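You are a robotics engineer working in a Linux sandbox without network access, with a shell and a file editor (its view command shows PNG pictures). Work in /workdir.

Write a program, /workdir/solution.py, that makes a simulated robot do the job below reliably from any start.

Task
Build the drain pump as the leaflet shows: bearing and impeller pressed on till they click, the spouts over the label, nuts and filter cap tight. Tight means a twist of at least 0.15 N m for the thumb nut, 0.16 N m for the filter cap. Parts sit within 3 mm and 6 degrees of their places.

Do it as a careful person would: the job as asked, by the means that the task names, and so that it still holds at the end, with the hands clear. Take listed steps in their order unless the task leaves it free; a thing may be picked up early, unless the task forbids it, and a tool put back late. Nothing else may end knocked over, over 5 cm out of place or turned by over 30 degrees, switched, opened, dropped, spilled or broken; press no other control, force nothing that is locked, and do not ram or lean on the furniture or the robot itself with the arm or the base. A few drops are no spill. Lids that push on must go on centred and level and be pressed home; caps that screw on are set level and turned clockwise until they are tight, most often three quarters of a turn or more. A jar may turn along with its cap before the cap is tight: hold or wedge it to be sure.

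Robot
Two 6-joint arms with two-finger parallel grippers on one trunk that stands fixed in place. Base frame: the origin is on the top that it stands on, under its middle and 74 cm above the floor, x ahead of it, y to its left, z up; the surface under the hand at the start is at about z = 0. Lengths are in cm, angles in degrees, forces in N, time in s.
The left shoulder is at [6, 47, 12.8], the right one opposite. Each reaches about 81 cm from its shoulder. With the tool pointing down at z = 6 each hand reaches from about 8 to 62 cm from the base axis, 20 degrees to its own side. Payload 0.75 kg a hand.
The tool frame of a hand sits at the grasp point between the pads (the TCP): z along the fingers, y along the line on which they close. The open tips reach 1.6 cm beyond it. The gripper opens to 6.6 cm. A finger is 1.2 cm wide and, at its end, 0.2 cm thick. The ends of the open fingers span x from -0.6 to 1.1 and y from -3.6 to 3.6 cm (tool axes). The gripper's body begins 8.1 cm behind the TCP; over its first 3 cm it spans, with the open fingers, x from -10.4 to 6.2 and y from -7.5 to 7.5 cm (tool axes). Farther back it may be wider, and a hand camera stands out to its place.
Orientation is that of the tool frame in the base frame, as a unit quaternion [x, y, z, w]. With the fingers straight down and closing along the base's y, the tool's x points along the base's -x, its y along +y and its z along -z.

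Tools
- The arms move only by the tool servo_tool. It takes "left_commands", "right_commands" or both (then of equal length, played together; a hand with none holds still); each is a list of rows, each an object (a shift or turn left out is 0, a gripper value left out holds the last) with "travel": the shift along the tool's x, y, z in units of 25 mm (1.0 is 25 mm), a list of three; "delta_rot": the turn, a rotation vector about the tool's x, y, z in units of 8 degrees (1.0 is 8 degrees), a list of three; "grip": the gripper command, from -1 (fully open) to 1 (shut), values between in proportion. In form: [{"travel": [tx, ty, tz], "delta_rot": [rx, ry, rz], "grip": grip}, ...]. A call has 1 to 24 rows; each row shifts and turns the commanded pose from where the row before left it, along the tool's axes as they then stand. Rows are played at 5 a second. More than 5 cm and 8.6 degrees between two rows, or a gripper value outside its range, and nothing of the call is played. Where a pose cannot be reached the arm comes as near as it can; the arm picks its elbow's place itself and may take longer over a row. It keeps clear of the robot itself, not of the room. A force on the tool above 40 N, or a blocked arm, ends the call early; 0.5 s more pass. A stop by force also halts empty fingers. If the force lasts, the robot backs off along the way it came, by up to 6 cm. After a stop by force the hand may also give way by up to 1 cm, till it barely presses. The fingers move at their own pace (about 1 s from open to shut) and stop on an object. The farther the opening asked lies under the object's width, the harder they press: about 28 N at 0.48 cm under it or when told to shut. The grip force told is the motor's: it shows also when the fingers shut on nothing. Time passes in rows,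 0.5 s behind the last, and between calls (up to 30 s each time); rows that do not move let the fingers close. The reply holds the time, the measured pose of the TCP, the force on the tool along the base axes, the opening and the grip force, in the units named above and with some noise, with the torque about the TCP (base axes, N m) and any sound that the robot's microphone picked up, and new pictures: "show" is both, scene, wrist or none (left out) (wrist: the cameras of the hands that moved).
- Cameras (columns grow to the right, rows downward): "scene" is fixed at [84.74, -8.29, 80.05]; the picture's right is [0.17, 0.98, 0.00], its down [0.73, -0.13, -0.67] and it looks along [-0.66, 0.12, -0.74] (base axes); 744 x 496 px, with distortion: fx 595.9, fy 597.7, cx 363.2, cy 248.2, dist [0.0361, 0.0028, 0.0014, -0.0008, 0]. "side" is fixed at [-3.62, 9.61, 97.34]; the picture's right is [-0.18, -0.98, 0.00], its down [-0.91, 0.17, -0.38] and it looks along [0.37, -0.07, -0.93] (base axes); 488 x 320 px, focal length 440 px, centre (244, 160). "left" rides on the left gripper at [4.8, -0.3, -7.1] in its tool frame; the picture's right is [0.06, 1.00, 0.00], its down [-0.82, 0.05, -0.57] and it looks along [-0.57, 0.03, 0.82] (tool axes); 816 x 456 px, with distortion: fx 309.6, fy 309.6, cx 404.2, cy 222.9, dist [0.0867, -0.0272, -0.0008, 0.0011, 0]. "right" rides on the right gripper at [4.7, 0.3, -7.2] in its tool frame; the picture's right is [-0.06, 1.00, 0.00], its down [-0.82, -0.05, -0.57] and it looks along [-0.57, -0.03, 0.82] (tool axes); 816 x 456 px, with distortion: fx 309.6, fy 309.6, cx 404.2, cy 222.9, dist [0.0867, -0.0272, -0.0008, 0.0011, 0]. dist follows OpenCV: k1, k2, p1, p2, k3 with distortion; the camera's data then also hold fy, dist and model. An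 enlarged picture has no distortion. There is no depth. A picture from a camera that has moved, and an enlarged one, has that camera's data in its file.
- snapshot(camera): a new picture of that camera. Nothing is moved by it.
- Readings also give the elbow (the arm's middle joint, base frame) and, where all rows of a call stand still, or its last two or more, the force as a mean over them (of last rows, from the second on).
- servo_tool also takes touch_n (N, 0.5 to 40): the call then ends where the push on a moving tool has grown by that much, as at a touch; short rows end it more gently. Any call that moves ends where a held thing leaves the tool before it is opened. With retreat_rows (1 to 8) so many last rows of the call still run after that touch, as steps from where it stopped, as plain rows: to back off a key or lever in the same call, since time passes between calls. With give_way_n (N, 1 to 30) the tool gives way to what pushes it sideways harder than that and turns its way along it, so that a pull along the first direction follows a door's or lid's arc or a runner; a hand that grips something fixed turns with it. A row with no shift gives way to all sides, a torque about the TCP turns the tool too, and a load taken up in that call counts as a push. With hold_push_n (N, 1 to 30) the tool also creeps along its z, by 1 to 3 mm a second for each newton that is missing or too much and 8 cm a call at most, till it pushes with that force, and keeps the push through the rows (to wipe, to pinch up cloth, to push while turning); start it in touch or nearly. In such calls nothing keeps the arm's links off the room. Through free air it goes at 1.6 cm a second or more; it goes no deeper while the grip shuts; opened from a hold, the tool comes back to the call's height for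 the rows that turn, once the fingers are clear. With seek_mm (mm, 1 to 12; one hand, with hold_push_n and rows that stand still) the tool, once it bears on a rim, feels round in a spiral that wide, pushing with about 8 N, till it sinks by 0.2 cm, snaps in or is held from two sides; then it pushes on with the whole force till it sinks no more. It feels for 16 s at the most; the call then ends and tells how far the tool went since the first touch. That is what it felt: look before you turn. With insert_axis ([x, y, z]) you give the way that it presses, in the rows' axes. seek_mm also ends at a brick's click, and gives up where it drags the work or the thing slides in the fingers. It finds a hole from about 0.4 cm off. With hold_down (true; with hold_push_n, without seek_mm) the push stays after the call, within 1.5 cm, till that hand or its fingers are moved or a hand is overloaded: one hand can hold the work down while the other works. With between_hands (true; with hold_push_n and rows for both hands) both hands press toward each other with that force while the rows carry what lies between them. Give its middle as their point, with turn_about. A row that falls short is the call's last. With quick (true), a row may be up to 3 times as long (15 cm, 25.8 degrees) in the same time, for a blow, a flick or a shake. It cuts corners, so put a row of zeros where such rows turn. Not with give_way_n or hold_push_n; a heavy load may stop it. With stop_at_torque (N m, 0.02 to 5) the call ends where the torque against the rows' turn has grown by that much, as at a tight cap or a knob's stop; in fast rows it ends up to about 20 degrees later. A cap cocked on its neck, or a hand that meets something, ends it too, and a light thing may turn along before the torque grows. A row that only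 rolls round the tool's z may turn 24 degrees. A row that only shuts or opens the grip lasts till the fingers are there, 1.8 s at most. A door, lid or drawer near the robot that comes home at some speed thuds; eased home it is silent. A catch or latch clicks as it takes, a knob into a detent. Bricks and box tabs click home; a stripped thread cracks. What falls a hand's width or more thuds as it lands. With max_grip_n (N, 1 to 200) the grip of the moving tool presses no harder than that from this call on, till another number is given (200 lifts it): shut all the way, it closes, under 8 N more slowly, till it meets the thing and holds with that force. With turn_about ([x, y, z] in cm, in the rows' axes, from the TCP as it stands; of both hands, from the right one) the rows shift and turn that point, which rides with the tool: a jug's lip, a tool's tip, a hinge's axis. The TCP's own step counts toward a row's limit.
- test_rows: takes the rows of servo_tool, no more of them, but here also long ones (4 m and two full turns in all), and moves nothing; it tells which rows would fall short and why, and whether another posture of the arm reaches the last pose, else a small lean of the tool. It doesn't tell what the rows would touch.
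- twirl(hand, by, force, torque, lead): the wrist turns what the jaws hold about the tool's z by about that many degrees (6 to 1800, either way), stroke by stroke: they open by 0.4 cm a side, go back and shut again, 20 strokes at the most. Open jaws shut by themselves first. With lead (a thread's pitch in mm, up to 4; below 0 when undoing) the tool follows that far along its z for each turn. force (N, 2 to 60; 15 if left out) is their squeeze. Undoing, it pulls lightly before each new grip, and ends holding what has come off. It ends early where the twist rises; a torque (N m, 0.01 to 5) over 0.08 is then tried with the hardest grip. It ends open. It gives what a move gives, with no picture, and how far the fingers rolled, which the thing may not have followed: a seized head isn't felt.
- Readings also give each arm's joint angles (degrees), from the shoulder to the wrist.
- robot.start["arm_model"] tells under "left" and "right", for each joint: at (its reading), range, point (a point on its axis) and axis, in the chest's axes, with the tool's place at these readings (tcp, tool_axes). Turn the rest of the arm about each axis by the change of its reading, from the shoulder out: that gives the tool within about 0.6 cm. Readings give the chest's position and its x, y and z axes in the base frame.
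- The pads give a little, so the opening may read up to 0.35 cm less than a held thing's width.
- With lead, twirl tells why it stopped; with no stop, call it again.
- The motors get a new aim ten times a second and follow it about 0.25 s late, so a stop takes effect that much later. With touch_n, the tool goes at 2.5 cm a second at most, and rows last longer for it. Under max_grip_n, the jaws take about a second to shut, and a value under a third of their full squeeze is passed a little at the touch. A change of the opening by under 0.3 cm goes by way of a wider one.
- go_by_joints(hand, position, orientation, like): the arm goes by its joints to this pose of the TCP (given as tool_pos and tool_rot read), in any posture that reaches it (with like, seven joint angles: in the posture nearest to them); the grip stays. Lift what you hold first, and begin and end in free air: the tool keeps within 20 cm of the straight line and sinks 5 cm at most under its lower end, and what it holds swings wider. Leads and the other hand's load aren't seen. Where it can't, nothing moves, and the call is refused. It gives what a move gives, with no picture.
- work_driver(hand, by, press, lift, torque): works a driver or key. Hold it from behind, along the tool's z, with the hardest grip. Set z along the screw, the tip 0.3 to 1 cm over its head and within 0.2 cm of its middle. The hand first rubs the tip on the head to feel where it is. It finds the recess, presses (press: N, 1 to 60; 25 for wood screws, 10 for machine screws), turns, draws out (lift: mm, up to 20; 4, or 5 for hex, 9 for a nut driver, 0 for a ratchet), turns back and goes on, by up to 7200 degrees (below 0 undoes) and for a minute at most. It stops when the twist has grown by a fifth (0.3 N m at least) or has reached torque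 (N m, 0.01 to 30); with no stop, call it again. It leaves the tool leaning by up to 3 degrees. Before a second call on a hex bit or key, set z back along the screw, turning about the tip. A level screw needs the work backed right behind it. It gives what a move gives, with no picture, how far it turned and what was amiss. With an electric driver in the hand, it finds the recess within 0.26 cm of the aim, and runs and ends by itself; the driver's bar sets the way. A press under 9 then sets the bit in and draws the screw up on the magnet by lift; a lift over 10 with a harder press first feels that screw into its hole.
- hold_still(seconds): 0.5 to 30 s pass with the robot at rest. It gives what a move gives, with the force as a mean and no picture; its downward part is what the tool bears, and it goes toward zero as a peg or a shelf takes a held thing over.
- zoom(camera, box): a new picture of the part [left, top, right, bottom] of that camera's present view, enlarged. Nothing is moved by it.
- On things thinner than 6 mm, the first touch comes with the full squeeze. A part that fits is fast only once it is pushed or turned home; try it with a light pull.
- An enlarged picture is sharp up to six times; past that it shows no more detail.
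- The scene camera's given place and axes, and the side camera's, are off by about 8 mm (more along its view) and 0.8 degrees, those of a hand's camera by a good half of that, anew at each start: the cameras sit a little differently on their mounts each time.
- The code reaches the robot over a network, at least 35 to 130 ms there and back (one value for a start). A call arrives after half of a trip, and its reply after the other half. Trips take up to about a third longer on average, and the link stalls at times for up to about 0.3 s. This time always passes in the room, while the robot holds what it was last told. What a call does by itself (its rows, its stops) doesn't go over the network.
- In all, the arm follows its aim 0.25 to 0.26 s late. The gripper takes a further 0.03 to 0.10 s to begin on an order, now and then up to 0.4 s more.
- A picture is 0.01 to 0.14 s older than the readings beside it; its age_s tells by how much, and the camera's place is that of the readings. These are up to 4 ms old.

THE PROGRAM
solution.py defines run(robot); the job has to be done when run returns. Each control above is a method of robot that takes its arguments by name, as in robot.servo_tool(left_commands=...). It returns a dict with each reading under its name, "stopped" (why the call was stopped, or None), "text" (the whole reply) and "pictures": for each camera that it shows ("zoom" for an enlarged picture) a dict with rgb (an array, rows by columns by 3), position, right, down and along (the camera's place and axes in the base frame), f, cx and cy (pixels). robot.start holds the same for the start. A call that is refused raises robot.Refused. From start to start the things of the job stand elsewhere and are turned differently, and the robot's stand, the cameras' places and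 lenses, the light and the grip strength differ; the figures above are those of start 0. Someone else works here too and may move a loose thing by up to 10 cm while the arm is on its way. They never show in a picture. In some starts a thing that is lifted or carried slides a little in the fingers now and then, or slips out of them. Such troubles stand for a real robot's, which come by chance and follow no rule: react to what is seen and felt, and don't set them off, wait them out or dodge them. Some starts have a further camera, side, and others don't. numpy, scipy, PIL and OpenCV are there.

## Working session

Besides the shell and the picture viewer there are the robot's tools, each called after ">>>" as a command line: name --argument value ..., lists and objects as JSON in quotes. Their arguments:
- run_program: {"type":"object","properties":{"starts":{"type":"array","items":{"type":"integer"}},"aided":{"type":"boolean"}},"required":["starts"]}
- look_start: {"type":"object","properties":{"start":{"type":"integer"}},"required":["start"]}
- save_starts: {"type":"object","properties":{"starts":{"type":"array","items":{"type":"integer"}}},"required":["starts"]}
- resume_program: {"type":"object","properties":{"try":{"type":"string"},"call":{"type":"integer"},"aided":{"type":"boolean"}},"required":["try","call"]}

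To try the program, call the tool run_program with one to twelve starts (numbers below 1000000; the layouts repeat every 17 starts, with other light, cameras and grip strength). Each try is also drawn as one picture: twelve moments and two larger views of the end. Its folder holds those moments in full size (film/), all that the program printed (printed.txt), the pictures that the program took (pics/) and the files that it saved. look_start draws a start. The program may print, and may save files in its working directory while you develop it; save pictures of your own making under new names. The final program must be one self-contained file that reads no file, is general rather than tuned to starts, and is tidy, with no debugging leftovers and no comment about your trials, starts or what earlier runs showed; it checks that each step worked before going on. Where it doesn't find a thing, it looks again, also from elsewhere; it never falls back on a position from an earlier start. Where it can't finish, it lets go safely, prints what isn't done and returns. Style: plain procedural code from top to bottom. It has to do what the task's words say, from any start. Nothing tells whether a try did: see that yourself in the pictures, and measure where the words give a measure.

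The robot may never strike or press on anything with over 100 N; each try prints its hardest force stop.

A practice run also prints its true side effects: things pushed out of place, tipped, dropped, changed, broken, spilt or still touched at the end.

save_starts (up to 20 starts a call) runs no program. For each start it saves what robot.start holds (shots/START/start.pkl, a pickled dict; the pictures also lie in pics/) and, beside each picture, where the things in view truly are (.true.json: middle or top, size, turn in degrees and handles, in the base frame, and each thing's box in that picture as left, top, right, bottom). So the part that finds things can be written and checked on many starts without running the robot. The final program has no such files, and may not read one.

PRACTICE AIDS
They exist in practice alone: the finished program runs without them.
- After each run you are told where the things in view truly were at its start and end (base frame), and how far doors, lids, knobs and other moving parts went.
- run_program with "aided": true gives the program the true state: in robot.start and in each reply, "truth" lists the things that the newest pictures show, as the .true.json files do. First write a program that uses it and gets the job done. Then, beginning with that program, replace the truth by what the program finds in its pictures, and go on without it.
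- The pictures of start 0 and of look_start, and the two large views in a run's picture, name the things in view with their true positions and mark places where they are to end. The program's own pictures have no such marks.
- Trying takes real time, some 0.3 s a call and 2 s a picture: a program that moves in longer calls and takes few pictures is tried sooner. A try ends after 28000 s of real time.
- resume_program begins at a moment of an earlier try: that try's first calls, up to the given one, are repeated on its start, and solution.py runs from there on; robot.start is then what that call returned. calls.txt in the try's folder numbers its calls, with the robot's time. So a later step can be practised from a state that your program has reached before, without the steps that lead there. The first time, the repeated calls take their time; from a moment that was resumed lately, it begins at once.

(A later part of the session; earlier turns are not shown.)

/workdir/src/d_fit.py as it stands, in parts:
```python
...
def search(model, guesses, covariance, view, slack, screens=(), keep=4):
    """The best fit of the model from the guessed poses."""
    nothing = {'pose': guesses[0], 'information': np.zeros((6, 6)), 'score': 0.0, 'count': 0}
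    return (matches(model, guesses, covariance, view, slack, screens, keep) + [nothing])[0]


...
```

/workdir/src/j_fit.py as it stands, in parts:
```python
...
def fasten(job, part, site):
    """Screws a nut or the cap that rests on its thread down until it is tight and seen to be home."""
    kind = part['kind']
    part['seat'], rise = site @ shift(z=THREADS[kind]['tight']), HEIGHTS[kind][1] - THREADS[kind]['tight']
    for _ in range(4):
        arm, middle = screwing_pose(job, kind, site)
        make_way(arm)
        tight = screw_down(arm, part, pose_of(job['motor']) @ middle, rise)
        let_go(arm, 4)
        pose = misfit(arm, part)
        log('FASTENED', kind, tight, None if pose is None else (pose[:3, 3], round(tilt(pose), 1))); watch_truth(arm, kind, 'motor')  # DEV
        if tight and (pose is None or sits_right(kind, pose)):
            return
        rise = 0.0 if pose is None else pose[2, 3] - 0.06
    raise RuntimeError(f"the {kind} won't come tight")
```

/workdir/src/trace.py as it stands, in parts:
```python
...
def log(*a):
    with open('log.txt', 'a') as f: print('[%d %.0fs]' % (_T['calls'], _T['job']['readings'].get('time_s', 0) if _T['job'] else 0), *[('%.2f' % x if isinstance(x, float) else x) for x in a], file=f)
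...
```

```bash
cd /workdir && cat sp.py; cat lg.sh; cat ed.py; cat tv.py
```

```text
import sys,re
# sp.py RUN a b: compact screwing log
L=open('runs/%s/log.txt'%sys.argv[1]).read().splitlines(); a=int(sys.argv[2]); b=int(sys.argv[3]) if len(sys.argv)>3 else 1e9
out=[]
for l in L:
    m=re.match(r'\[(\d+) (\d+)s\]\s*(.*)',l)
    if not m or not a<=int(m[1])<=b: continue
    t=re.sub(r' +',' ',m[3]).replace('[ ','[').replace(' ]',']')
    if 'snapshot' in t or re.match('TRUTH [a-z]',t) or t.startswith(('trimmed','down','shut')): continue
    t=re.sub(r' axis \[[^\]]*\]','',t); t=re.sub(r' q \[.* ([-\d.]+)\]',r' q6 \1',t); t=re.sub(r'T \[[^,]*, [^,]*, ([^\]]*)\]',r'Tz \1',t)
    t=t.replace('np.float64','').replace('array','').replace('servo_tool stopped','').replace('; the commanded pose is now the measured one','').replace(', ',' ').replace("'",'')
    if t.startswith('#'): t=re.sub(r'n=\d+ .* tilt [\d.]+','',t)
    if t.startswith('TRUTH') and out: out[-1]+=' |'+t[5:].replace('motor ','').replace(' 5.6]',']').replace('b nut ','').replace('.0)',')')[:55]
    else: out.append('%s %s %s'%(m[1],m[2],t[:130]))
print('\n'.join(out))
#!/bin/sh
# lg.sh RUN : compact log
cat runs/$1/log.txt runs/$1/printed.txt | sed 's/; the commanded pose is now the measured one//; s/ gf [0-9.]*//; s/  */ /g; s/\[ /[/g; s/ \]/]/g' | cut -c1-${W:-200}
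def sub(f,a,b,n=1):
    f='/workdir/src/'+f+'.py'; s=open(f).read(); assert s.count(a)>=1,(f,a); assert n==0 or s.count(a)==1,('many',f,a); open(f,'w').write(s.replace(a,b))
def between(f,a,b,new):
    f='/workdir/src/'+f+'.py'; s=open(f).read(); i=s.index(a); j=s.index(b,i+1) if b else len(s); open(f,'w').write(s[:i]+new+s[j:])
# tv.py rundir n1 n2 ... : sheet of traced views -> pics/m.png   (env C cols, S scale, RAW=1 no overlay)
import sys,pickle,os,cv2,numpy as np
from PIL import Image,ImageDraw
def traces(d):
    out={}
    with open(d+'/trace.pkl','rb') as f:
        while True:
            try: t=pickle.load(f)
            except Exception: return out
            out[t['n']]=t
if __name__=='__main__':
    ims=[]
    for a in sys.argv[1:]:
        if not a.isdigit(): T=traces(a if '/' in a else 'runs/'+a); continue
        t=T[int(a)]; im=np.ascontiguousarray((255*(cv2.imdecode(t['jpg'],1)/255.)**float(os.environ.get('G',.6))).astype('uint8'))
        for k,P in enumerate(t['pts'] if not os.environ.get('RAW') else []):
            for x,y in P: cv2.circle(im,(int(round(x*8)),int(round(y*8))),8,[(255,0,255),(0,255,255),(255,255,0),(255,80,0)][k%4],-1,cv2.LINE_AA,3)
        im=Image.fromarray(im)
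        if 'tool' in t['view']: im=im.rotate(180)
        sc=float(os.environ.get('S',.6)); im=im.resize((int(im.width*sc),int(im.height*sc)),Image.LANCZOS)
        ImageDraw.Draw(im).text((3,3),t['text'],fill=(255,255,0),font_size=13); ims.append(im)
    cols=min(len(ims),int(os.environ.get('C',3))); w=max(i.width for i in ims);h=max(i.height for i in ims)
    M=Image.new('RGB',(w*cols,h*((len(ims)+cols-1)//cols)))
    for k,i in enumerate(ims): M.paste(i,(w*(k%cols),h*(k//cols)))
    M.save('pics/m.png')
```

```bash
cd /workdir && cat > st.py <<'EOF'
import sys,re
# st.py RUN...: one line per pressed stroke: raw Tz of steps
for run in sys.argv[1:]:
    print('==',run); cur=[]; last=None
    def flush():
        global cur
        if cur: print('   [%s] idle %s: '%(cur[0][0],idle)+' '.join('%d'%round(100*c[1]) for c in cur), '| Fz %.0f'%(sum(c[2] for c in cur)/len(cur)), 'z %.2f-%.2f'%(cur[0][3],cur[-1][3]),'gap %.2f'%cur[-1][4], '| motor before',mot)
        cur=[]
    idle=mot=None
    for l in open('runs/%s/log.txt'%run):
        m=re.match(r'\[(\d+) (\d+)s\]\s*(.*)',l)
        if not m: continue
        t=m[3]
        if t.startswith('step'):
            T=re.search(r' T \[(.*?)\]',t)[1].split(','); F=re.search(r' F \[(.*?)\]',t)[1].split(','); z=re.search(r'\[(.*?)\]',t)[1].split()[2]
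            cur.append((m[1],float(T[2]),float(F[2]),float(z),float(re.search(r'gap (\S+)',t)[1]))); continue
        flush()
        if t.startswith('offset'): idle=re.search(r' T \[(.*?)\]',t)[1].split(',')[2]
        if t.startswith("TRUTH ('motor"): mot=re.search(r"'motor', (\[.*?\], [-\d.]+)",t)[1]
        if t.startswith('FASTENED'): print(' ',m[1],re.sub(r'np.float64|array| ','',t))
EOF
python st.py 020_start0 020_start2 020_start7 020_start14 020_start16
```

```text
== 020_start0
   [208] idle  -0.1: 12 15 12 12 | Fz 11 z 9.82-9.80 gap 2.01 | motor before [22.4, -1.0, 5.6], 135.0
   [251] idle  -0.05: 11 11 9 13 | Fz 11 z 9.87-9.78 gap 2.05 | motor before [21.8, -0.6, 5.6], 129.0
   [258] idle  -0.05: 12 12 8 11 | Fz 13 z 9.90-9.84 gap 2.01 | motor before [21.8, -0.5, 5.6], 129.0
   [265] idle  -0.07: 10 16 18 27 30 | Fz 12 z 9.88-9.83 gap 2.01 | motor before [21.9, -0.3, 5.6], 128.0
  273 FASTENEDnutTrue(([0.28,-0.03,0.04]),(0.4))
   [303] idle  -0.09: 10 11 11 14 | Fz 9 z 9.81-9.79 gap 2.01 | motor before [22.0, 0.0, 5.6], 127.0
   [346] idle  -0.1: 11 13 14 8 | Fz 8 z 9.86-9.81 gap 2.01 | motor before [22.5, 0.3, 5.6], 130.0
   [353] idle  -0.09: 12 11 12 10 | Fz 10 z 10.01-9.97 gap 2.01 | motor before [22.5, 0.3, 5.6], 130.0
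   [360] idle  -0.08: 10 14 19 21 28 34 | Fz 12 z 10.07-10.01 gap 2.09 | motor before [22.6, 0.3, 5.6], 131.0
  369 FASTENEDnutTrue(([0.01,0.01,0.07]),(0.8))
   [400] idle  -0.08: 6 15 13 14 | Fz 9 z 9.84-9.80 gap 2.01 | motor before [22.7, 0.4, 5.6], 131.0
  447 FASTENEDnutFalse(([0.04,-0.05,0.1]),(0.5))
   [457] idle  -0.08: 13 12 9 15 | Fz 10 z 9.78-9.75 gap 2.01 | motor before [22.9, 0.7, 5.6], 123.0
   [467] idle  -0.06: 14 10 16 9 10 15 14 18 23 19 | Fz 12 z 9.91-9.83 gap 2.01 | motor before [22.9, 0.9, 5.6], 123.0
  480 FASTENEDnutFalse(([0.03,-0.01,0.04]),(0.9))
   [489] idle  -0.07: 6 29 35 | Fz 10 z 9.80-9.76 gap 2.01 | motor before [22.9, 0.8, 5.6], 123.0
  495 FASTENEDnutTrue(([0.02,-0.03,0.03]),(0.5))
   [545] idle  -0.05: 10 15 10 13 10 13 14 14 15 11 11 17 | Fz 2 z 12.99-12.94 gap 5.66 | motor before [22.9, 0.7, 5.6], 123.0
  560 FASTENEDcapFalse(([-0.,0.01,0.81]),(0.4))
   [572] idle  -0.09: 15 15 11 12 | Fz 1 z 12.98-12.93 gap 5.66 | motor before [22.9, 0.8, 5.6], 123.0
  592 FASTENEDcapFalse(([0.01,-0.02,0.3]),(0.3))
   [602] idle  -0.1: 14 13 13 12 | Fz 3 z 13.12-13.08 gap 5.66 | motor before [21.8, 1.4, 5.6], 91.0
   [612] idle  -0.05: 10 11 13 11 | Fz 5 z 13.38-13.33 gap 5.70 | motor before [21.4, 1.6, 5.6], 86.0
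   [619] idle  -0.07: 10 16 23 33 | Fz 10 z 13.81-13.78 gap 5.66 | motor before [21.3, 1.2, 5.6], 86.0
  628 FASTENEDcapTrue(([0.01,-0.02,-0.]),(0.2))
== 020_start2
   [226] idle  -0.06: 10 10 8 10 | Fz 5 z 9.89-9.86 gap 2.02 | motor before [24.7, -0.6, 5.6], -105.0
   [269] idle  -0.06: 10 8 6 8 | Fz 8 z 9.99-9.96 gap 2.07 | motor before [24.5, -0.4, 5.6], -105.0
   [276] idle  -0.1: 9 6 6 8 | Fz 12 z 10.03-10.00 gap 1.99 | motor before [24.4, -0.3, 5.6], -106.0
   [283] idle  -0.06: 11 8 14 12 5 13 8 9 9 9 | Fz 10 z 10.09-10.02 gap 1.99 | motor before [24.4, -0.2, 5.6], -107.0
  298 FASTENEDnutFalse(([-0.,0.01,0.1]),(0.4))
   [307] idle  -0.08: 13 15 18 23 27 32 | Fz 2 z 9.69-9.66 gap 1.99 | motor before [24.3, 0.0, 5.6], -108.0
  316 FASTENEDnutTrue(([0.,-0.,0.08]),(0.5))
   [354] idle  -0.07: 11 12 11 9 | Fz 2 z 9.44-9.41 gap 2.02 | motor before [24.2, 0.0, 5.6], -108.0
   [397] idle  -0.09: 10 8 7 11 | Fz 6 z 9.73-9.71 gap 1.99 | motor before [24.8, 0.2, 5.6], -107.0
   [404] idle  -0.04: 10 7 9 11 | Fz 8 z 10.10-10.05 gap 2.02 | motor before [24.9, 0.3, 5.6], -107.0
   [411] idle  -0.08: 10 7 6 10 | Fz 11 z 10.18-10.15 gap 2.04 | motor before [24.9, 0.3, 5.6], -107.0
   [418] idle  -0.09: 10 15 11 24 30 38 | Fz 8 z 10.05-9.86 gap 2.02 | motor before [25.0, 0.2, 5.6], -107.0
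  427 FASTENEDnutTrue(([-0.05,0.19,-0.06]),(1.5))
   [469] idle  -0.06: 11 8 11 14 13 11 12 5 | Fz 9 z 9.64-9.60 gap 1.99 | motor before [25.0, 0.2, 5.6], -107.0
  480 FASTENEDnutFalse(([0.02,-0.02,0.66]),(0.6))
   [490] idle  -0.09: 11 5 12 12 | Fz 10 z 9.78-9.76 gap 2.07 | motor before [25.0, 0.2, 5.6], -107.0
   [533] idle  -0.03: 11 11 12 16 8 11 10 11 | Fz 11 z 9.93-9.89 gap 1.99 | motor before [24.9, 0.3, 5.6], -109.0
  544 FASTENEDnutFalse(([0.02,-0.01,0.09]),(0.6))
   [555] idle  -0.11: 12 18 22 29 37 | Fz 9 z 9.97-9.91 gap 2.02 | motor before [25.0, 0.5, 5.6], -109.0
  563 FASTENEDnutTrue(([0.03,0.01,0.11]),(0.8))
   [611] idle  -0.05: 10 12 14 10 12 13 11 13 12 9 | Fz 2 z 13.19-13.14 gap 5.66 | motor before [25.0, 0.5, 5.6], -109.0
  624 FASTENEDcapFalse(([0.02,0.04,0.8]),(0.5))
   [636] idle  -0.09: 11 11 8 11 | Fz 4 z 13.19-13.14 gap 5.68 | motor before [25.0, 0.7, 5.6], -111.0
   [655] idle  -0.06: 8 10 10 13 | Fz 4 z 13.38-13.33 gap 5.57 | motor before [24.9, 0.5, 5.6], -118.0
   [662] idle  -0.06: 15 14 10 15 9 15 10 14 12 17 10 22 26 | Fz 7 z 13.45-13.37 gap 5.66 | motor before [24.5, 0.3, 5.6], -117.0
  680 FASTENEDcapTrue(([0.03,0.04,-0.01]),(0.5))
== 020_start7
   [191] idle  -0.06: 7 13 11 11 | Fz 7 z 9.91-9.89 gap 2.03 | motor before [22.1, -0.9, 5.6], 165.0
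   [234] idle  -0.07: 7 9 8 11 | Fz 12 z 9.89-9.86 gap 2.09 | motor before [21.7, -0.6, 5.6], 160.0
   [241] idle  -0.04: 11 8 10 12 | Fz 13 z 10.05-10.03 gap 2.00 | motor before [21.7, -0.5, 5.6], 160.0
  250 FASTENEDnutFalse(([-0.06,0.05,0.07]),(1.0))
   [262] idle  -0.08: 10 9 13 21 23 31 26 17 | Fz 9 z 9.85-9.76 gap 2.09 | motor before [21.7, -0.3, 5.6], 160.0
  273 FASTENEDnutTrue(([-0.02,0.03,-0.01]),(0.2))
   [301] idle  -0.04: 8 5 9 10 | Fz 12 z 10.05-9.99 gap 2.09 | motor before [21.7, -0.2, 5.6], 160.0
   [344] idle  -0.06: 9 11 8 6 | Fz 10 z 9.92-9.89 gap 2.03 | motor before [21.7, 0.4, 5.6], 153.0
  353 FASTENEDnutFalse(([-0.01,-0.06,0.07]),(1.2))
   [363] idle  -0.06: 2 13 8 9 | Fz 9 z 9.79-9.76 gap 2.09 | motor before [21.6, 0.6, 5.6], 153.0
   [370] idle  -0.05: 10 8 8 9 | Fz 11 z 9.79-9.76 gap 2.00 | motor before [21.5, 0.7, 5.6], 153.0
   [377] idle  -0.08: 10 17 22 28 34 | Fz 12 z 9.78-9.77 gap 2.06 | motor before [21.5, 0.7, 5.6], 153.0
  385 FASTENEDnutTrue(([-0.01,-0.03,0.04]),(0.4))
   [421] idle  -0.11: 11 9 6 13 | Fz 7 z 9.61-9.59 gap 2.09 | motor before [21.5, 0.6, 5.6], 152.0
  462 FASTENEDnutFalse(([0.08,-0.01,0.24]),(0.2))
   [472] idle  -0.07: 8 12 11 9 | Fz 7 z 9.71-9.70 gap 2.09 | motor before [22.3, 1.0, 5.6], 157.0
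  489 FASTENEDnutFalse(([0.05,-0.03,0.09]),(0.5))
   [502] idle  -0.1: 30 37 | Fz 5 z 9.54-9.55 gap 2.03 | motor before [22.4, 1.0, 5.6], 157.0
  507 FASTENEDnutTrue(([0.05,-0.,0.06]),(0.3))
   [561] idle  -0.12: 13 11 13 11 | Fz 6 z 13.43-13.39 gap 5.68 | motor before [22.4, 0.9, 5.6], 157.0
  587 FASTENEDcapFalse(([0.07,-0.02,0.1]),(0.3))
   [600] idle  -0.09: 14 15 12 10 | Fz 5 z 13.36-13.30 gap 5.54 | motor before [21.3, 1.0, 5.6], 141.0
   [607] idle  -0.09: 9 12 12 11 | Fz 4 z 13.45-13.33 gap 5.68 | motor before [21.0, 0.2, 5.7], 147.0
   [614] idle  -0.13: 9 13 29 32 | Fz 4 z 13.66-13.61 gap 5.63 | motor before [21.9, 0.1, 5.6], 153.0
  623 FASTENEDcapTrue(([0.06,-0.03,-0.05]),(0.3))
== 020_start14
   [231] idle  -0.06: 5 8 7 4 | Fz 8 z 9.77-9.76 gap 2.05 | motor before [22.1, 1.1, 5.6], 46.0
   [274] idle  -0.1: 6 14 10 10 | Fz 10 z 9.82-9.78 gap 2.08 | motor before [22.0, 1.9, 5.6], 42.0
   [281] idle  -0.03: 7 9 8 8 | Fz 9 z 9.81-9.78 gap 2.02 | motor before [22.0, 1.7, 5.6], 42.0
   [288] idle  -0.02: 6 5 14 15 13 19 25 38 | Fz 10 z 9.91-9.87 gap 2.02 | motor before [22.0, 1.7, 5.6], 42.0
  299 FASTENEDnutTrue(([-0.03,0.01,0.04]),(0.5))
   [325] idle  -0.07: 6 10 6 10 | Fz 3 z 9.43-9.42 gap 2.02 | motor before [22.1, 1.9, 5.6], 42.0
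   [368] idle  -0.05: 10 11 8 10 | Fz 10 z 10.06-10.04 gap 2.05 | motor before [22.5, 2.3, 5.6], 43.0
   [375] idle  -0.06: 9 12 7 -2 | Fz 9 z 10.00-9.96 gap 2.02 | motor before [22.6, 2.3, 5.6], 43.0
   [382] idle  -0.09: 8 10 19 19 25 31 | Fz 8 z 9.93-9.90 gap 2.02 | motor before [22.6, 2.3, 5.6], 43.0
  393 FASTENEDnutTrue(([0.,0.01,0.02]),(0.5))
   [420] idle  -0.1: 14 13 12 15 | Fz 12 z 9.96-9.95 gap 2.08 | motor before [22.7, 2.5, 5.6], 43.0
   [463] idle  -0.08: 8 8 12 13 13 7 12 10 | Fz 10 z 9.89-9.86 gap 1.98 | motor before [23.0, 2.8, 5.6], 39.0
  474 FASTENEDnutFalse(([0.04,0.01,0.06]),(0.8))
   [483] idle  -0.05: 13 9 10 11 12 10 13 11 12 10 11 15 12 | Fz 9 z 9.70-9.66 gap 2.05 | motor before [23.0, 2.8, 5.6], 40.0
  499 FASTENEDnutFalse(([0.05,0.02,0.05]),(0.7))
   [508] idle  -0.08: 12 21 29 30 | Fz 12 z 9.91-9.90 gap 2.05 | motor before [23.0, 2.7, 5.6], 40.0
  515 FASTENEDnutTrue(([0.02,-0.01,0.06]),(0.7))
   [573] idle  -0.08: 10 9 8 10 | Fz 3 z 13.21-13.17 gap 5.70 | motor before [23.0, 2.7, 5.6], 40.0
   [595] idle  -0.05: 12 11 11 9 | Fz 4 z 13.55-13.51 gap 5.60 | motor before [24.2, 2.2, 5.6], -71.0
   [602] idle  -0.07: 9 13 13 17 27 29 | Fz 7 z 14.00-13.93 gap 5.66 | motor before [24.2, 2.3, 5.6], -70.0
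  628 FASTENEDcapTrue(([-0.05,0.06,-0.07]),(0.3))
== 020_start16
   [226] idle  -0.1: 8 10 11 13 | Fz 11 z 9.87-9.84 gap 2.02 | motor before [22.6, 2.1, 5.6], 19.0
   [269] idle  -0.08: 11 10 12 11 | Fz 7 z 9.85-9.76 gap 2.03 | motor before [22.2, 2.3, 5.6], 15.0
   [276] idle  -0.06: 10 9 9 14 | Fz 9 z 9.80-9.78 gap 2.08 | motor before [22.1, 2.1, 5.6], 15.0
   [283] idle  -0.07: 5 13 8 14 | Fz 12 z 9.94-9.91 gap 2.10 | motor before [22.1, 2.2, 5.6], 15.0
   [290] idle  -0.04: 18 23 26 25 28 23 16 19 37 | Fz 8 z 9.93-9.67 gap 2.03 | motor before [22.1, 2.1, 5.6], 15.0
  302 FASTENEDnutTrue(([-0.,0.02,0.07]),(0.7))
   [330] idle  -0.08: 9 12 11 8 | Fz 7 z 9.89-9.87 gap 2.10 | motor before [22.1, 2.2, 5.6], 15.0
   [373] idle  -0.09: 11 11 13 13 | Fz 7 z 9.86-9.85 gap 2.03 | motor before [22.7, 2.6, 5.6], 16.0
   [380] idle  -0.07: 10 11 12 12 | Fz 11 z 9.89-9.87 gap 2.08 | motor before [22.7, 2.7, 5.6], 17.0
   [387] idle  -0.08: 10 11 12 10 | Fz 13 z 10.01-10.01 gap 2.10 | motor before [22.7, 2.6, 5.6], 16.0
   [394] idle  -0.07: 13 18 20 28 32 | Fz 11 z 9.79-9.72 gap 2.03 | motor before [22.8, 2.7, 5.6], 16.0
  404 FASTENEDnutTrue(([-0.05,-0.02,0.04]),(0.7))
   [437] idle  -0.12: 9 14 10 8 | Fz 8 z 9.88-9.84 gap 2.03 | motor before [22.8, 2.7, 5.6], 16.0
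   [480] idle  -0.08: 10 12 11 11 | Fz 9 z 9.84-9.76 gap 2.10 | motor before [23.2, 3.2, 5.6], 11.0
   [487] idle  -0.14: 11 14 11 10 | Fz 9 z 9.84-9.76 gap 2.02 | motor before [23.2, 3.4, 5.6], 11.0
   [494] idle  -0.15: 12 16 25 32 32 | Fz 9 z 9.82-9.76 gap 2.06 | motor before [23.2, 3.3, 5.6], 11.0
  502 FASTENEDnutTrue(([-0.01,-0.01,0.02]),(0.5))
   [588] idle  -0.12: 14 11 14 13 | Fz 2 z 13.31-13.28 gap 5.71 | motor before [23.3, 3.2, 5.6], 11.0
   [610] idle  -0.03: 13 12 18 15 13 11 13 11 13 16 | Fz 2 z 13.36-13.31 gap 5.70 | motor before [24.1, 1.5, 5.6], -112.0
  623 FASTENEDcapFalse(([0.02,0.,0.05]),(0.3))
   [632] idle  -0.06: 14 13 9 10 9 8 15 12 21 24 32 | Fz 4 z 13.19-13.13 gap 5.70 | motor before [24.0, 1.2, 5.6], -112.0
  646 FASTENEDcapTrue(([0.,-0.02,-0.01]),(0.2))
```

```bash
cd /workdir && python sp.py 020_start0 436 447; echo; python sp.py 020_start7 243 250;  echo; python sp.py 020_start7 346 353; echo; python sp.py 020_start7 448 462; echo; python sp.py 020_start7 480 489; echo; python sp.py 020_start7 574 587; echo; python sp.py 020_start0 580 592
```

```text
436 688 TRUTH (motor [23.0 1.0 5.6] 123.0) (b nut [23.6 7.2 9.8] 11.0)
438 695 #149 fitted nut s=0.45  d [0.84 0.38 0.45 -2.63 1.71 -0.04]
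438 695 offset [0.04 -0.05 -0.06] left [23.39 7.36 9.84] gap 2.81 gf 0.00 F [-1.6 0.9 0.9] Tz -0.16 q6 31.2 | ([23.0 1.0] 123) ([23.6 7.2 9.8] -159)
441 700 #150 fitted nut s=0.43  d [0.9 0.37 0.39 -1.58 0.73 -0.02]
441 700 #151 fitted nut s=0.40  d [0.98 0.36 0.28 -1.47 -0.54 0.]
444 704 #152 motor s=0.41  d [0.23 -0.1 0.02 -0.63 0.1 -6.05]
445 704 #153 rough motor s=0.62  d [0.28 0.02 -0.07 -0.26 -0.13 -7.15]
446 704 #154 motor s=0.61  d [0.27 0.01 -0.07 -0.32 -0.11 -7.24]
447 704 #155 fitted nut s=0.75  d [0.05 -0.05 0.1 0.42 0.27 -0.01]
447 704 FASTENED nut False (([0.04 -0.05 0.1]) (0.5))

243 342 step 0.03 right [20.58 -4.73 10.03] gap 2.00 gf 29.30 F [-0.3 -4.1 11.9] Tz 0.1 q6 -0.9
244 344 step 0.05 right [20.52 -4.7 10.03] gap 2.00 gf 28.60 F [-2.3 -7.4 10.7] Tz 0.12 q6 14.7
246 345 #096 fitted nut s=0.42  d [-0.7 0.44 0.35 0.59 0.18 -0.04]
246 345 #097 fitted nut s=0.41  d [-0.76 0.19 0.59 -6.96 1.89 -0.26]
249 349 #098 motor s=0.75  d [-0.35 0.54 -0. -0.22 -0.33 -4.98]
250 349 #099 fitted nut s=0.81  d [0.04 -0.07 0.07 -0.99 -0.31 -0.01]
250 349 FASTENED nut False (([-0.06 0.05 0.07]) (1.0))

346 504 step 0.02 left [19.49 6.24 9.91] gap 2.03 gf 29.00 F [-0.9 -2.8 11.1] Tz 0.08 q6 18.5
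347 505 step 0.00 left [19.55 6.26 9.89] gap 2.03 gf 28.50 F [-0.6 -3.4 9.3] Tz 0.06 q6 2.1
349 507 #125 fitted nut s=0.20  d [-0.06 -0.75 0.38 -1.34 -2.13 0.03]
349 507 #126 fitted nut s=0.31  d [-0.06 0.74 1.24 -13.18 5.82 0.43]
352 510 #127 motor s=0.68  d [-0.07 0.73 -0.06 -0.15 0.2 -6.93]
353 510 #128 fitted nut s=0.75  d [0.03 -0.05 0.07 1.1 0.34 -0.01]
353 510 FASTENED nut False (([-0.01 -0.06 0.07]) (1.2))

448 650 TRUTH (motor [22.1 0.9 5.6] 155.0) (b nut [28.1 2.4 10.0] 97.0)
450 658 #148 fitted nut s=0.57  d [0.61 0.68 0.37 3.5 -3.86 0.08]
450 658 offset [-0.15 -0.06 0.11] right [28.47 2.39 10.02] gap 2.75 gf 0.10 F [-0.2 -1.0 0.4] Tz -0.05 q6 19. | ([22.2 0.9] 156) ([28.2 2.5 9.9] -69)
453 666 #149 fitted nut s=0.54  d [0.63 0.71 0.37 3.17 -3.66 0.09]
453 666 offset [-0.09 0.13 0.] right [28.68 2.34 9.91] gap 2.75 gf 0.10 F [-2.1 -5.4 -1.0] Tz -0.08 q6 18.7 | ([22.2 0.9] 157) ([28.2 2.6 9.9] 128)
456 673 #150 fitted nut s=0.31  d [0.27 0.55 0.86 0.42 3.13 -0.03]
456 673 #151 fitted nut s=0.41  d [0.22 0.49 0.87 -4.12 6.57 -0.02]
459 677 #152 motor s=0.31  d [0.73 0.61 -0.15 -0.38 -1.72 2.22]
460 677 #153 rough motor s=0.70  d [0.76 0.45 0.04 -0.16 -0.1 5.04]
461 677 #154 motor s=0.66  d [0.75 0.43 0.05 -0.17 -0.07 5.05]
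462 677 #155 fitted nut s=0.80  d [-0. -0.08 0.24 -0.25 -0. -0.]
462 677 FASTENED nut False (([0.08 -0.01 0.24]) (0.2))

480 702 #158 fitted nut s=0.74  d [0.05 -0.14 0.09 0.28 0.3 -0.01]
480 702 offset [-0.16 -0.02 0.2] right [28.66 2.46 10.11] gap 2.78 gf 0.00 F [-0.6 -0.6 0.1] Tz -0.04 q6 13.8 | ([22.4 0.9] 157) ([28.3 2.6 9.8] 88)
483 710 #159 fitted nut s=0.72  d [0.14 -0.1 0.06 -0.52 -0.1 -0.]
483 710 offset [-0.12 -0.11 0.15] right [28.7 2.57 10.06] gap 2.84 gf 0.00 F [-0.9 -1.5 0.2] Tz -0.04 q6 13.8 | ([22.4 1.0] 157) ([28.4 2.7 9.7] -81)
485 712 !  in row 5 (right hand): the torque grew by the amount asked []
488 715 #160 motor s=0.78  d [0.1 -0.04 0. -0.1 -0.11 0.06]
489 715 #161 fitted nut s=0.78  d [-0.02 -0.05 0.09 0.17 0.44 -0.]
489 715 FASTENED nut False (([0.05 -0.03 0.09]) (0.5))

575 831 #179 fitted cap s=0.52  d [-0.19 0.35 0.32 -0.21 -0.34 58.66]
575 831 offset [-0.16 -0.11 -0.12] right [23.44 2.31 13.38] gap 6.61 gf 0.10 F [-1.5 -1.8 -1.8] Tz -0.07 q6 -94.7 | ([22.3 1.3] 152) (r cap [22.8 2.4 14.1] -145)
578 837 #180 fitted cap s=0.51  d [-0.38 0.4 0.16 0.06 -0.52 42.72]
578 837 offset [-0.36 -0.21 -0.14] right [23.42 2.23 13.36] gap 6.61 gf 0.00 F [-3.0 -10.3 -4.2] Tz -0.03 q6 -94.7 | ([21.9 1.4] 147) (r cap [22.5 2.4 14.0] 20)
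581 844 #181 fitted cap s=0.28  d [-0.36 -0.11 0.66 -0.21 -2.51 115.3]
581 844 #182 fitted cap s=0.25  d [-0.1 -0.18 0.95 -1.84 -9. 104.44]
584 850 #183 motor s=0.18  d [-0.32 0.19 0.2 -0.04 0.51 0.]
585 850 #184 rough motor s=0.59  d [-0.84 -0.04 0.02 -0.12 -0.26 -15.83]
586 850 #185 motor s=0.57  d [-0.83 -0.04 -0. -0.14 -0.33 -15.9]
587 850 #186 fitted cap s=0.58  d [-0.05 0.06 0.09 -0.39 -0.08 132.51]
587 850 FASTENED cap False (([0.07 -0.02 0.1]) (0.3))

580 867 #179 fitted cap s=0.55  d [-0.58 -0.18 0.57 0.42 0.1 99.01]
580 867 offset [-0.32 -0.02 -0.07] right [23.78 1.39 13.43] gap 6.61 gf 0.10 F [0.6 0.2 -0.3] Tz -0.08 q6 -91.7 | ([22.4 0.7] 118) (r cap [23.3 1.3 14.4] -138)
583 874 #180 fitted cap s=0.45  d [-0.81 -0.1 0.46 0.36 1.52 88.13]
583 874 offset [-0.24 0.06 -0.04] right [23.5 1.58 13.46] gap 6.61 gf 0.10 F [1.1 5.8 0.6] Tz -0.08 q6 -91.7 | ([22.0 1.3] 93) (r cap [23.1 1.4 14.2] 30)
586 881 #181 fitted cap s=0.27  d [-0.79 -0.07 0.49 2.35 3.09 33.9]
586 881 #182 fitted cap s=0.26  d [-0.3 -0.38 1.09 0.19 -5.07 76.01]
589 886 #183 motor s=0.12  d [0.04 1.03 -0.03 0.79 0.02 1.46]
590 886 #184 rough motor s=0.45  d [-1.02 0.01 -0.03 -0.25 -0.06 -31.58]
591 886 #185 motor s=0.44  d [-1.01 0.01 -0.03 -0.25 -0.03 -31.56]
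592 886 #186 fitted cap s=0.62  d [0.02 0.02 0.3 -0.2 -0.03 101.]
592 886 FASTENED cap False (([0.01 -0.02 0.3]) (0.3))
```

```bash
cd /workdir && ls runs/020_start0 runs/020_start0/film | head -50; ls runs | tail -20
```

```text
runs/020_start0:
calls.txt
ck_bearing_99.pkl
ck_cap_513.pkl
ck_filter_496.pkl
ck_housing_163.pkl
ck_impeller_129.pkl
ck_motor_54.pkl
ck_nut_182.pkl
ck_nut_274.pkl
ck_nut_370.pkl
ck_ring_145.pkl
ck_rotor_83.pkl
film
film.png
log.txt
pics
printed.txt
solution.py
tr
trace.pkl

runs/020_start0/film:
00_0s.png
01_55s.png
02_77s.png
03_115s.png
04_170s.png
05_210s.png
06_302s.png
07_391s.png
08_547s.png
09_756s.png
10_839s.png
11_939s.png
017_start0
017_start1
017_start2
017_start7
018_start0
018_start1
018_start7
019_start7
020_start0
020_start12
020_start13
020_start14
020_start16
020_start2
020_start3
020_start5
020_start6
020_start7
020_start8
020_start9
```

View /workdir/runs/020_start0/film.png

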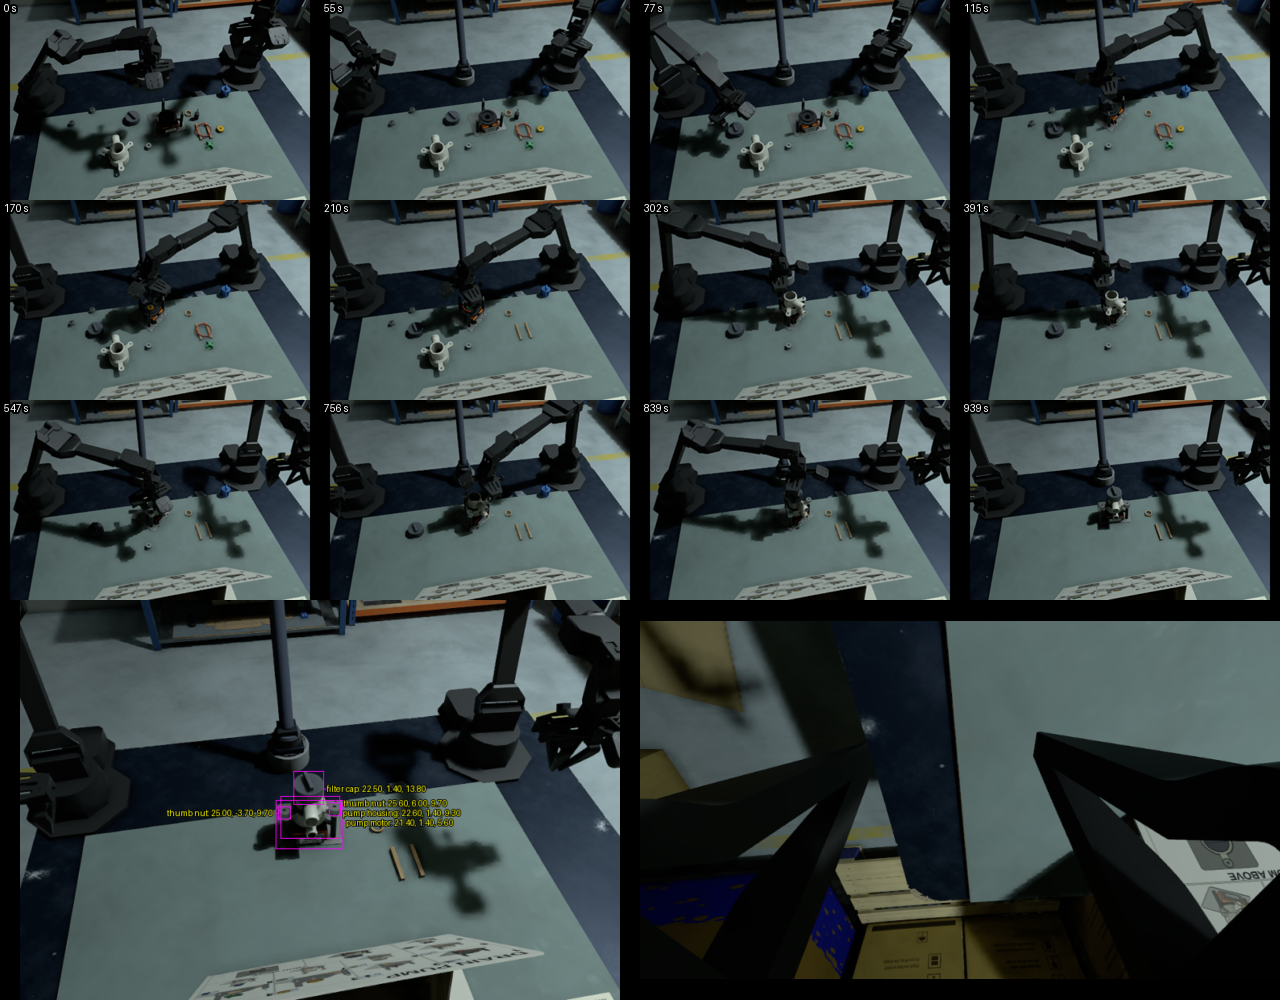

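```bash
cd /workdir && grep -n "CHECKPOINT" runs/020_start9/log.txt; python st.py 020_start9; tail -60 runs/020_start9/log.txt | sed 's/  */ /g' | cut -c1-200
```

```text
54:[59 57s] CHECKPOINT motor real 168 cpu 22
170:[230 264s] CHECKPOINT rotor real 634 cpu 90
209:[282 324s] CHECKPOINT bearing real 755 cpu 105
230:[304 351s] CHECKPOINT impeller real 804 cpu 107
260:[337 395s] CHECKPOINT ring real 877 cpu 112
281:[358 424s] CHECKPOINT housing real 926 cpu 115
301:[378 454s] CHECKPOINT nut real 990 cpu 119
418:[479 616s] CHECKPOINT nut real 1533 cpu 132
557:[605 794s] CHECKPOINT nut real 2030 cpu 146
== 020_start9
   [406] idle  -0.11: 14 18 15 19 17 12 17 14 | Fz 6 z 10.90-10.83 gap 2.05 | motor before [21.4, 1.2, 6.4], 33.0
  418 FASTENEDnutFalse(([-0.07,0.03,0.68]),(1.0))
   [430] idle  -0.11: 14 13 14 14 | Fz 9 z 11.37-11.31 gap 2.02 | motor before [21.3, 1.2, 6.4], 32.0
   [473] idle  -0.09: 39 | Fz 14 z 11.20-11.20 gap 2.02 | motor before [20.9, 1.3, 6.3], 27.0
  478 FASTENEDnutTrue(([-0.11,0.04,0.08]),(1.1))
   [515] idle  -0.07: 16 9 21 15 11 4 5 10 11 9 7 10 9 | Fz 9 z 10.14-9.98 gap 2.02 | motor before [21.0, 1.2, 6.3], 27.0
  532 FASTENEDnutFalse(([0.06,-0.05,0.67]),(0.6))
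   [543] idle  -0.06: 5 11 11 12 | Fz 11 z 10.07-9.97 gap 2.05 | motor before [21.3, 0.8, 6.3], 25.0
   [586] idle  -0.13: 12 10 15 9 | Fz 8 z 9.95-9.88 gap 2.02 | motor before [21.7, 0.7, 6.3], 21.0
   [593] idle  -0.09: 13 12 14 20 24 30 36 | Fz 8 z 9.82-9.78 gap 2.02 | motor before [21.8, 0.6, 6.3], 21.0
  604 FASTENEDnutTrue(([0.04,-0.05,0.07]),(0.6))
[617 801s] #236 filter s=0.76 n=572 [39.84 6.2 0.99] tilt 0.5 d [-0.13 0.11 0.08 0.37 0.35 0.3 ]
[618 801s] #237 collar s=0.86 n=209 [25.42 12.27 1.11] tilt 0.5 d [-0.07 0.11 0.24 -0.39 -0.35 -0.51]
[619 801s] #238 rough nut s=0.29 n=278 [25.63 12.56 0.83] tilt 3.5 d [ 2.25 -1.23 0.14 0.15 0.47 0.61]
[620 801s] #239 nut s=0.31 n=262 [25.34 12.48 0.49] tilt 3.8 d [ 1.96 -1.31 -0.2 1.46 0.62 4.58]
[621 801s] #240 rough nut s=0.28 n=279 [25.57 12.61 0.9 ] tilt 3.8 d [ 2.19 -1.18 0.21 -0.2 0.22 -0.73]
[622 801s] #241 nut s=0.27 n=283 [25.04 12.39 0.77] tilt 3.1 d [ 1.67 -1.39 0.08 -0.49 0.87 -1.76]
[622 801s] LOSE nut [23.38 13.79 0.69]
[623 804s] VISIT left [23. 15. 2.] [17.16 25.31 17.75]
[626 804s] #242 cell 23 15
[626 804s] #243 cell 23 25
[626 804s] #244 cell 33 35
[627 807s] VISIT left [23. 5. 2.] [21.03 17.12 17.3 ]
[628 807s] #245 cell 23 5
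[629 810s] VISIT left [33. 15. 2.] [23.71 22.46 17.94]
[633 810s] #246 cell 33 15
[633 810s] #247 cell 33 5
[633 810s] #248 cell 33 25
[633 810s] #249 cell 43 15
[633 810s] #250 found nut s=0.61 n=103 [26.37 4.95 2.65] tilt 90.6
[634 810s] #251 rough nut s=0.57 n=179 [26.53 4.86 2.48] tilt 86.9 d [ 0.15 -0.09 -0.17 1.3 -3.48 3.58]
[635 810s] #252 nut s=0.58 n=179 [26.58 4.71 2.34] tilt 87.0 d [ 0.21 -0.24 -0.31 1.24 -3.33 3.69]
[636 814s] VISIT left [27.21 5.18 2.64] [21.44 15.55 17.41]
[637 814s] #253 collar s=0.91 n=234 [25.41 12.21 1.17] tilt 0.6 d [-0.09 0.05 0.3 -0.35 -0.45 -0.62]
[638 814s] #254 rough nut s=0.47 n=237 [27.33 5.22 2.98] tilt 81.3 d [ 0.96 0.27 0.33 3.27 -8.74 4.15]
[639 814s] #255 nut s=0.40 n=288 [27.7 5.54 2.67] tilt 81.5 d [ 1.32 0.59 0.03 3.11 -8.55 4.57]
[640 814s] #256 rough nut s=0.47 n=236 [27.24 5.71 2.49] tilt 81.1 d [ 0.86 0.76 -0.16 3.38 -8.84 3.88]
[641 814s] #257 nut s=0.48 n=237 [27.08 5.73 3.48] tilt 81.3 d [ 0.71 0.77 0.84 2.48 -8.98 4.19]
[641 814s] LOSE nut [26.37 4.95 2.65]
[643 822s] VISIT right [23. -5. 2.] [ 20.78 -16.85 16.99]
[646 822s] #258 cell 23 -5
[646 822s] #259 cell 23 -15
[646 822s] #260 cell 13 -15
[647 824s] VISIT right [33. -5. 2.] [ 27.12 -15.31 17.46]
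[650 824s] #261 cell 33 -5
[650 824s] #262 cell 33 -15
[650 824s] #263 cell 43 -25
[650 824s] #264 found nut s=0.53 n=252 [29.62 -2.36 3.02] tilt 90.1
[651 824s] #265 rough nut s=0.71 n=129 [29.83 -1.31 3.95] tilt 94.1 d [ 0.21 1.05 0.93 -0.73 -3.9 -0.05]
[652 824s] #266 nut s=0.68 n=128 [29.88 -0.93 4.3 ] tilt 94.0 d [ 0.26 1.43 1.28 -0.72 -3.86 -0.1 ]
[652 824s] RELOCATE nut right 22.29 lean 130.00 tool tilt 35.98
[654 831s] #267 rough nut s=0.16 n=253 [29.28 -1. 5.54] tilt 100.4 d [-0.6 -0.06 1.24 -9.89 -4.63 -0.16]
[655 831s] #268 nut s=0.19 n=235 [29.05 -1.09 5.7 ] tilt 99.8 d [ -0.83 -0.16 1.4 21.36 -11.07 -2.98]
[656 831s] #269 rough nut s=0.20 n=276 [30.46 -3.44 3.01] tilt 95.5 d [ 0.58 -2.51 -1.29 -0.06 -1.53 -6.28]
[657 831s] #270 nut s=0.15 n=260 [30.39 -3.42 2.94] tilt 95.1 d [ 0.51 -2.49 -1.36 -0.2 -1.01 -2.69]
[657 831s] LOSE nut [29.88 -0.93 4.3 ]
[667 831s] #271 found nut s=0.55 n=302 [12.56 6.87 1.33] tilt 4.0
[670 845s] VISIT left [12.62 6.87 2.19] [10.66 18.75 16.91]
[671 845s] #272 rough nut s=0.26 n=291 [15.47 4.87 1.82] tilt 10.3 d [ 2.91 -2.01 0.5 8.88 1.24 -0.46]
[672 845s] #273 nut s=0.24 n=289 [15.48 5.11 2.19] tilt 7.4 d [ 2.92 -1.76 0.86 6.92 -1.44 -0.37]
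[673 845s] #274 rough nut s=0.24 n=291 [15.4 5.14 2.18] tilt 9.5 d [ 2.84 -1.74 0.85 7.92 1.19 -0.43]
[674 845s] #275 nut s=0.25 n=291 [15.57 4.75 1.73] tilt 8.5 d [ 3.01 -2.13 0.4 7.75 -0.62 -0.4 ]
[674 845s] LOSE nut [12.56 6.87 1.33]
[675 848s] VISIT left [13. 5. 2.] [11.76 11.73 17.57]
[678 848s] #276 cell 13 5
[678 848s] #277 cell 13 -5
[678 848s] #278 cell 33 15
[678 848s] #279 found nut s=0.55 n=252 [18.83 -6.67 2.69] tilt 89.8
[679 848s] #280 rough nut s=0.82 n=89 [17.59 -6.21 1.49] tilt 90.5 d [-1.24 0.46 -1.2 -0.04 0.67 -4.73]
[680 848s] #281 nut s=0.85 n=83 [17.57 -6.12 1.39] tilt 90.0 d [-1.27 0.55 -1.3 0.11 0.23 -5.17]
[681 854s] FINISH ['nut', 'filter', 'cap'] real 2230 cpu 165
```

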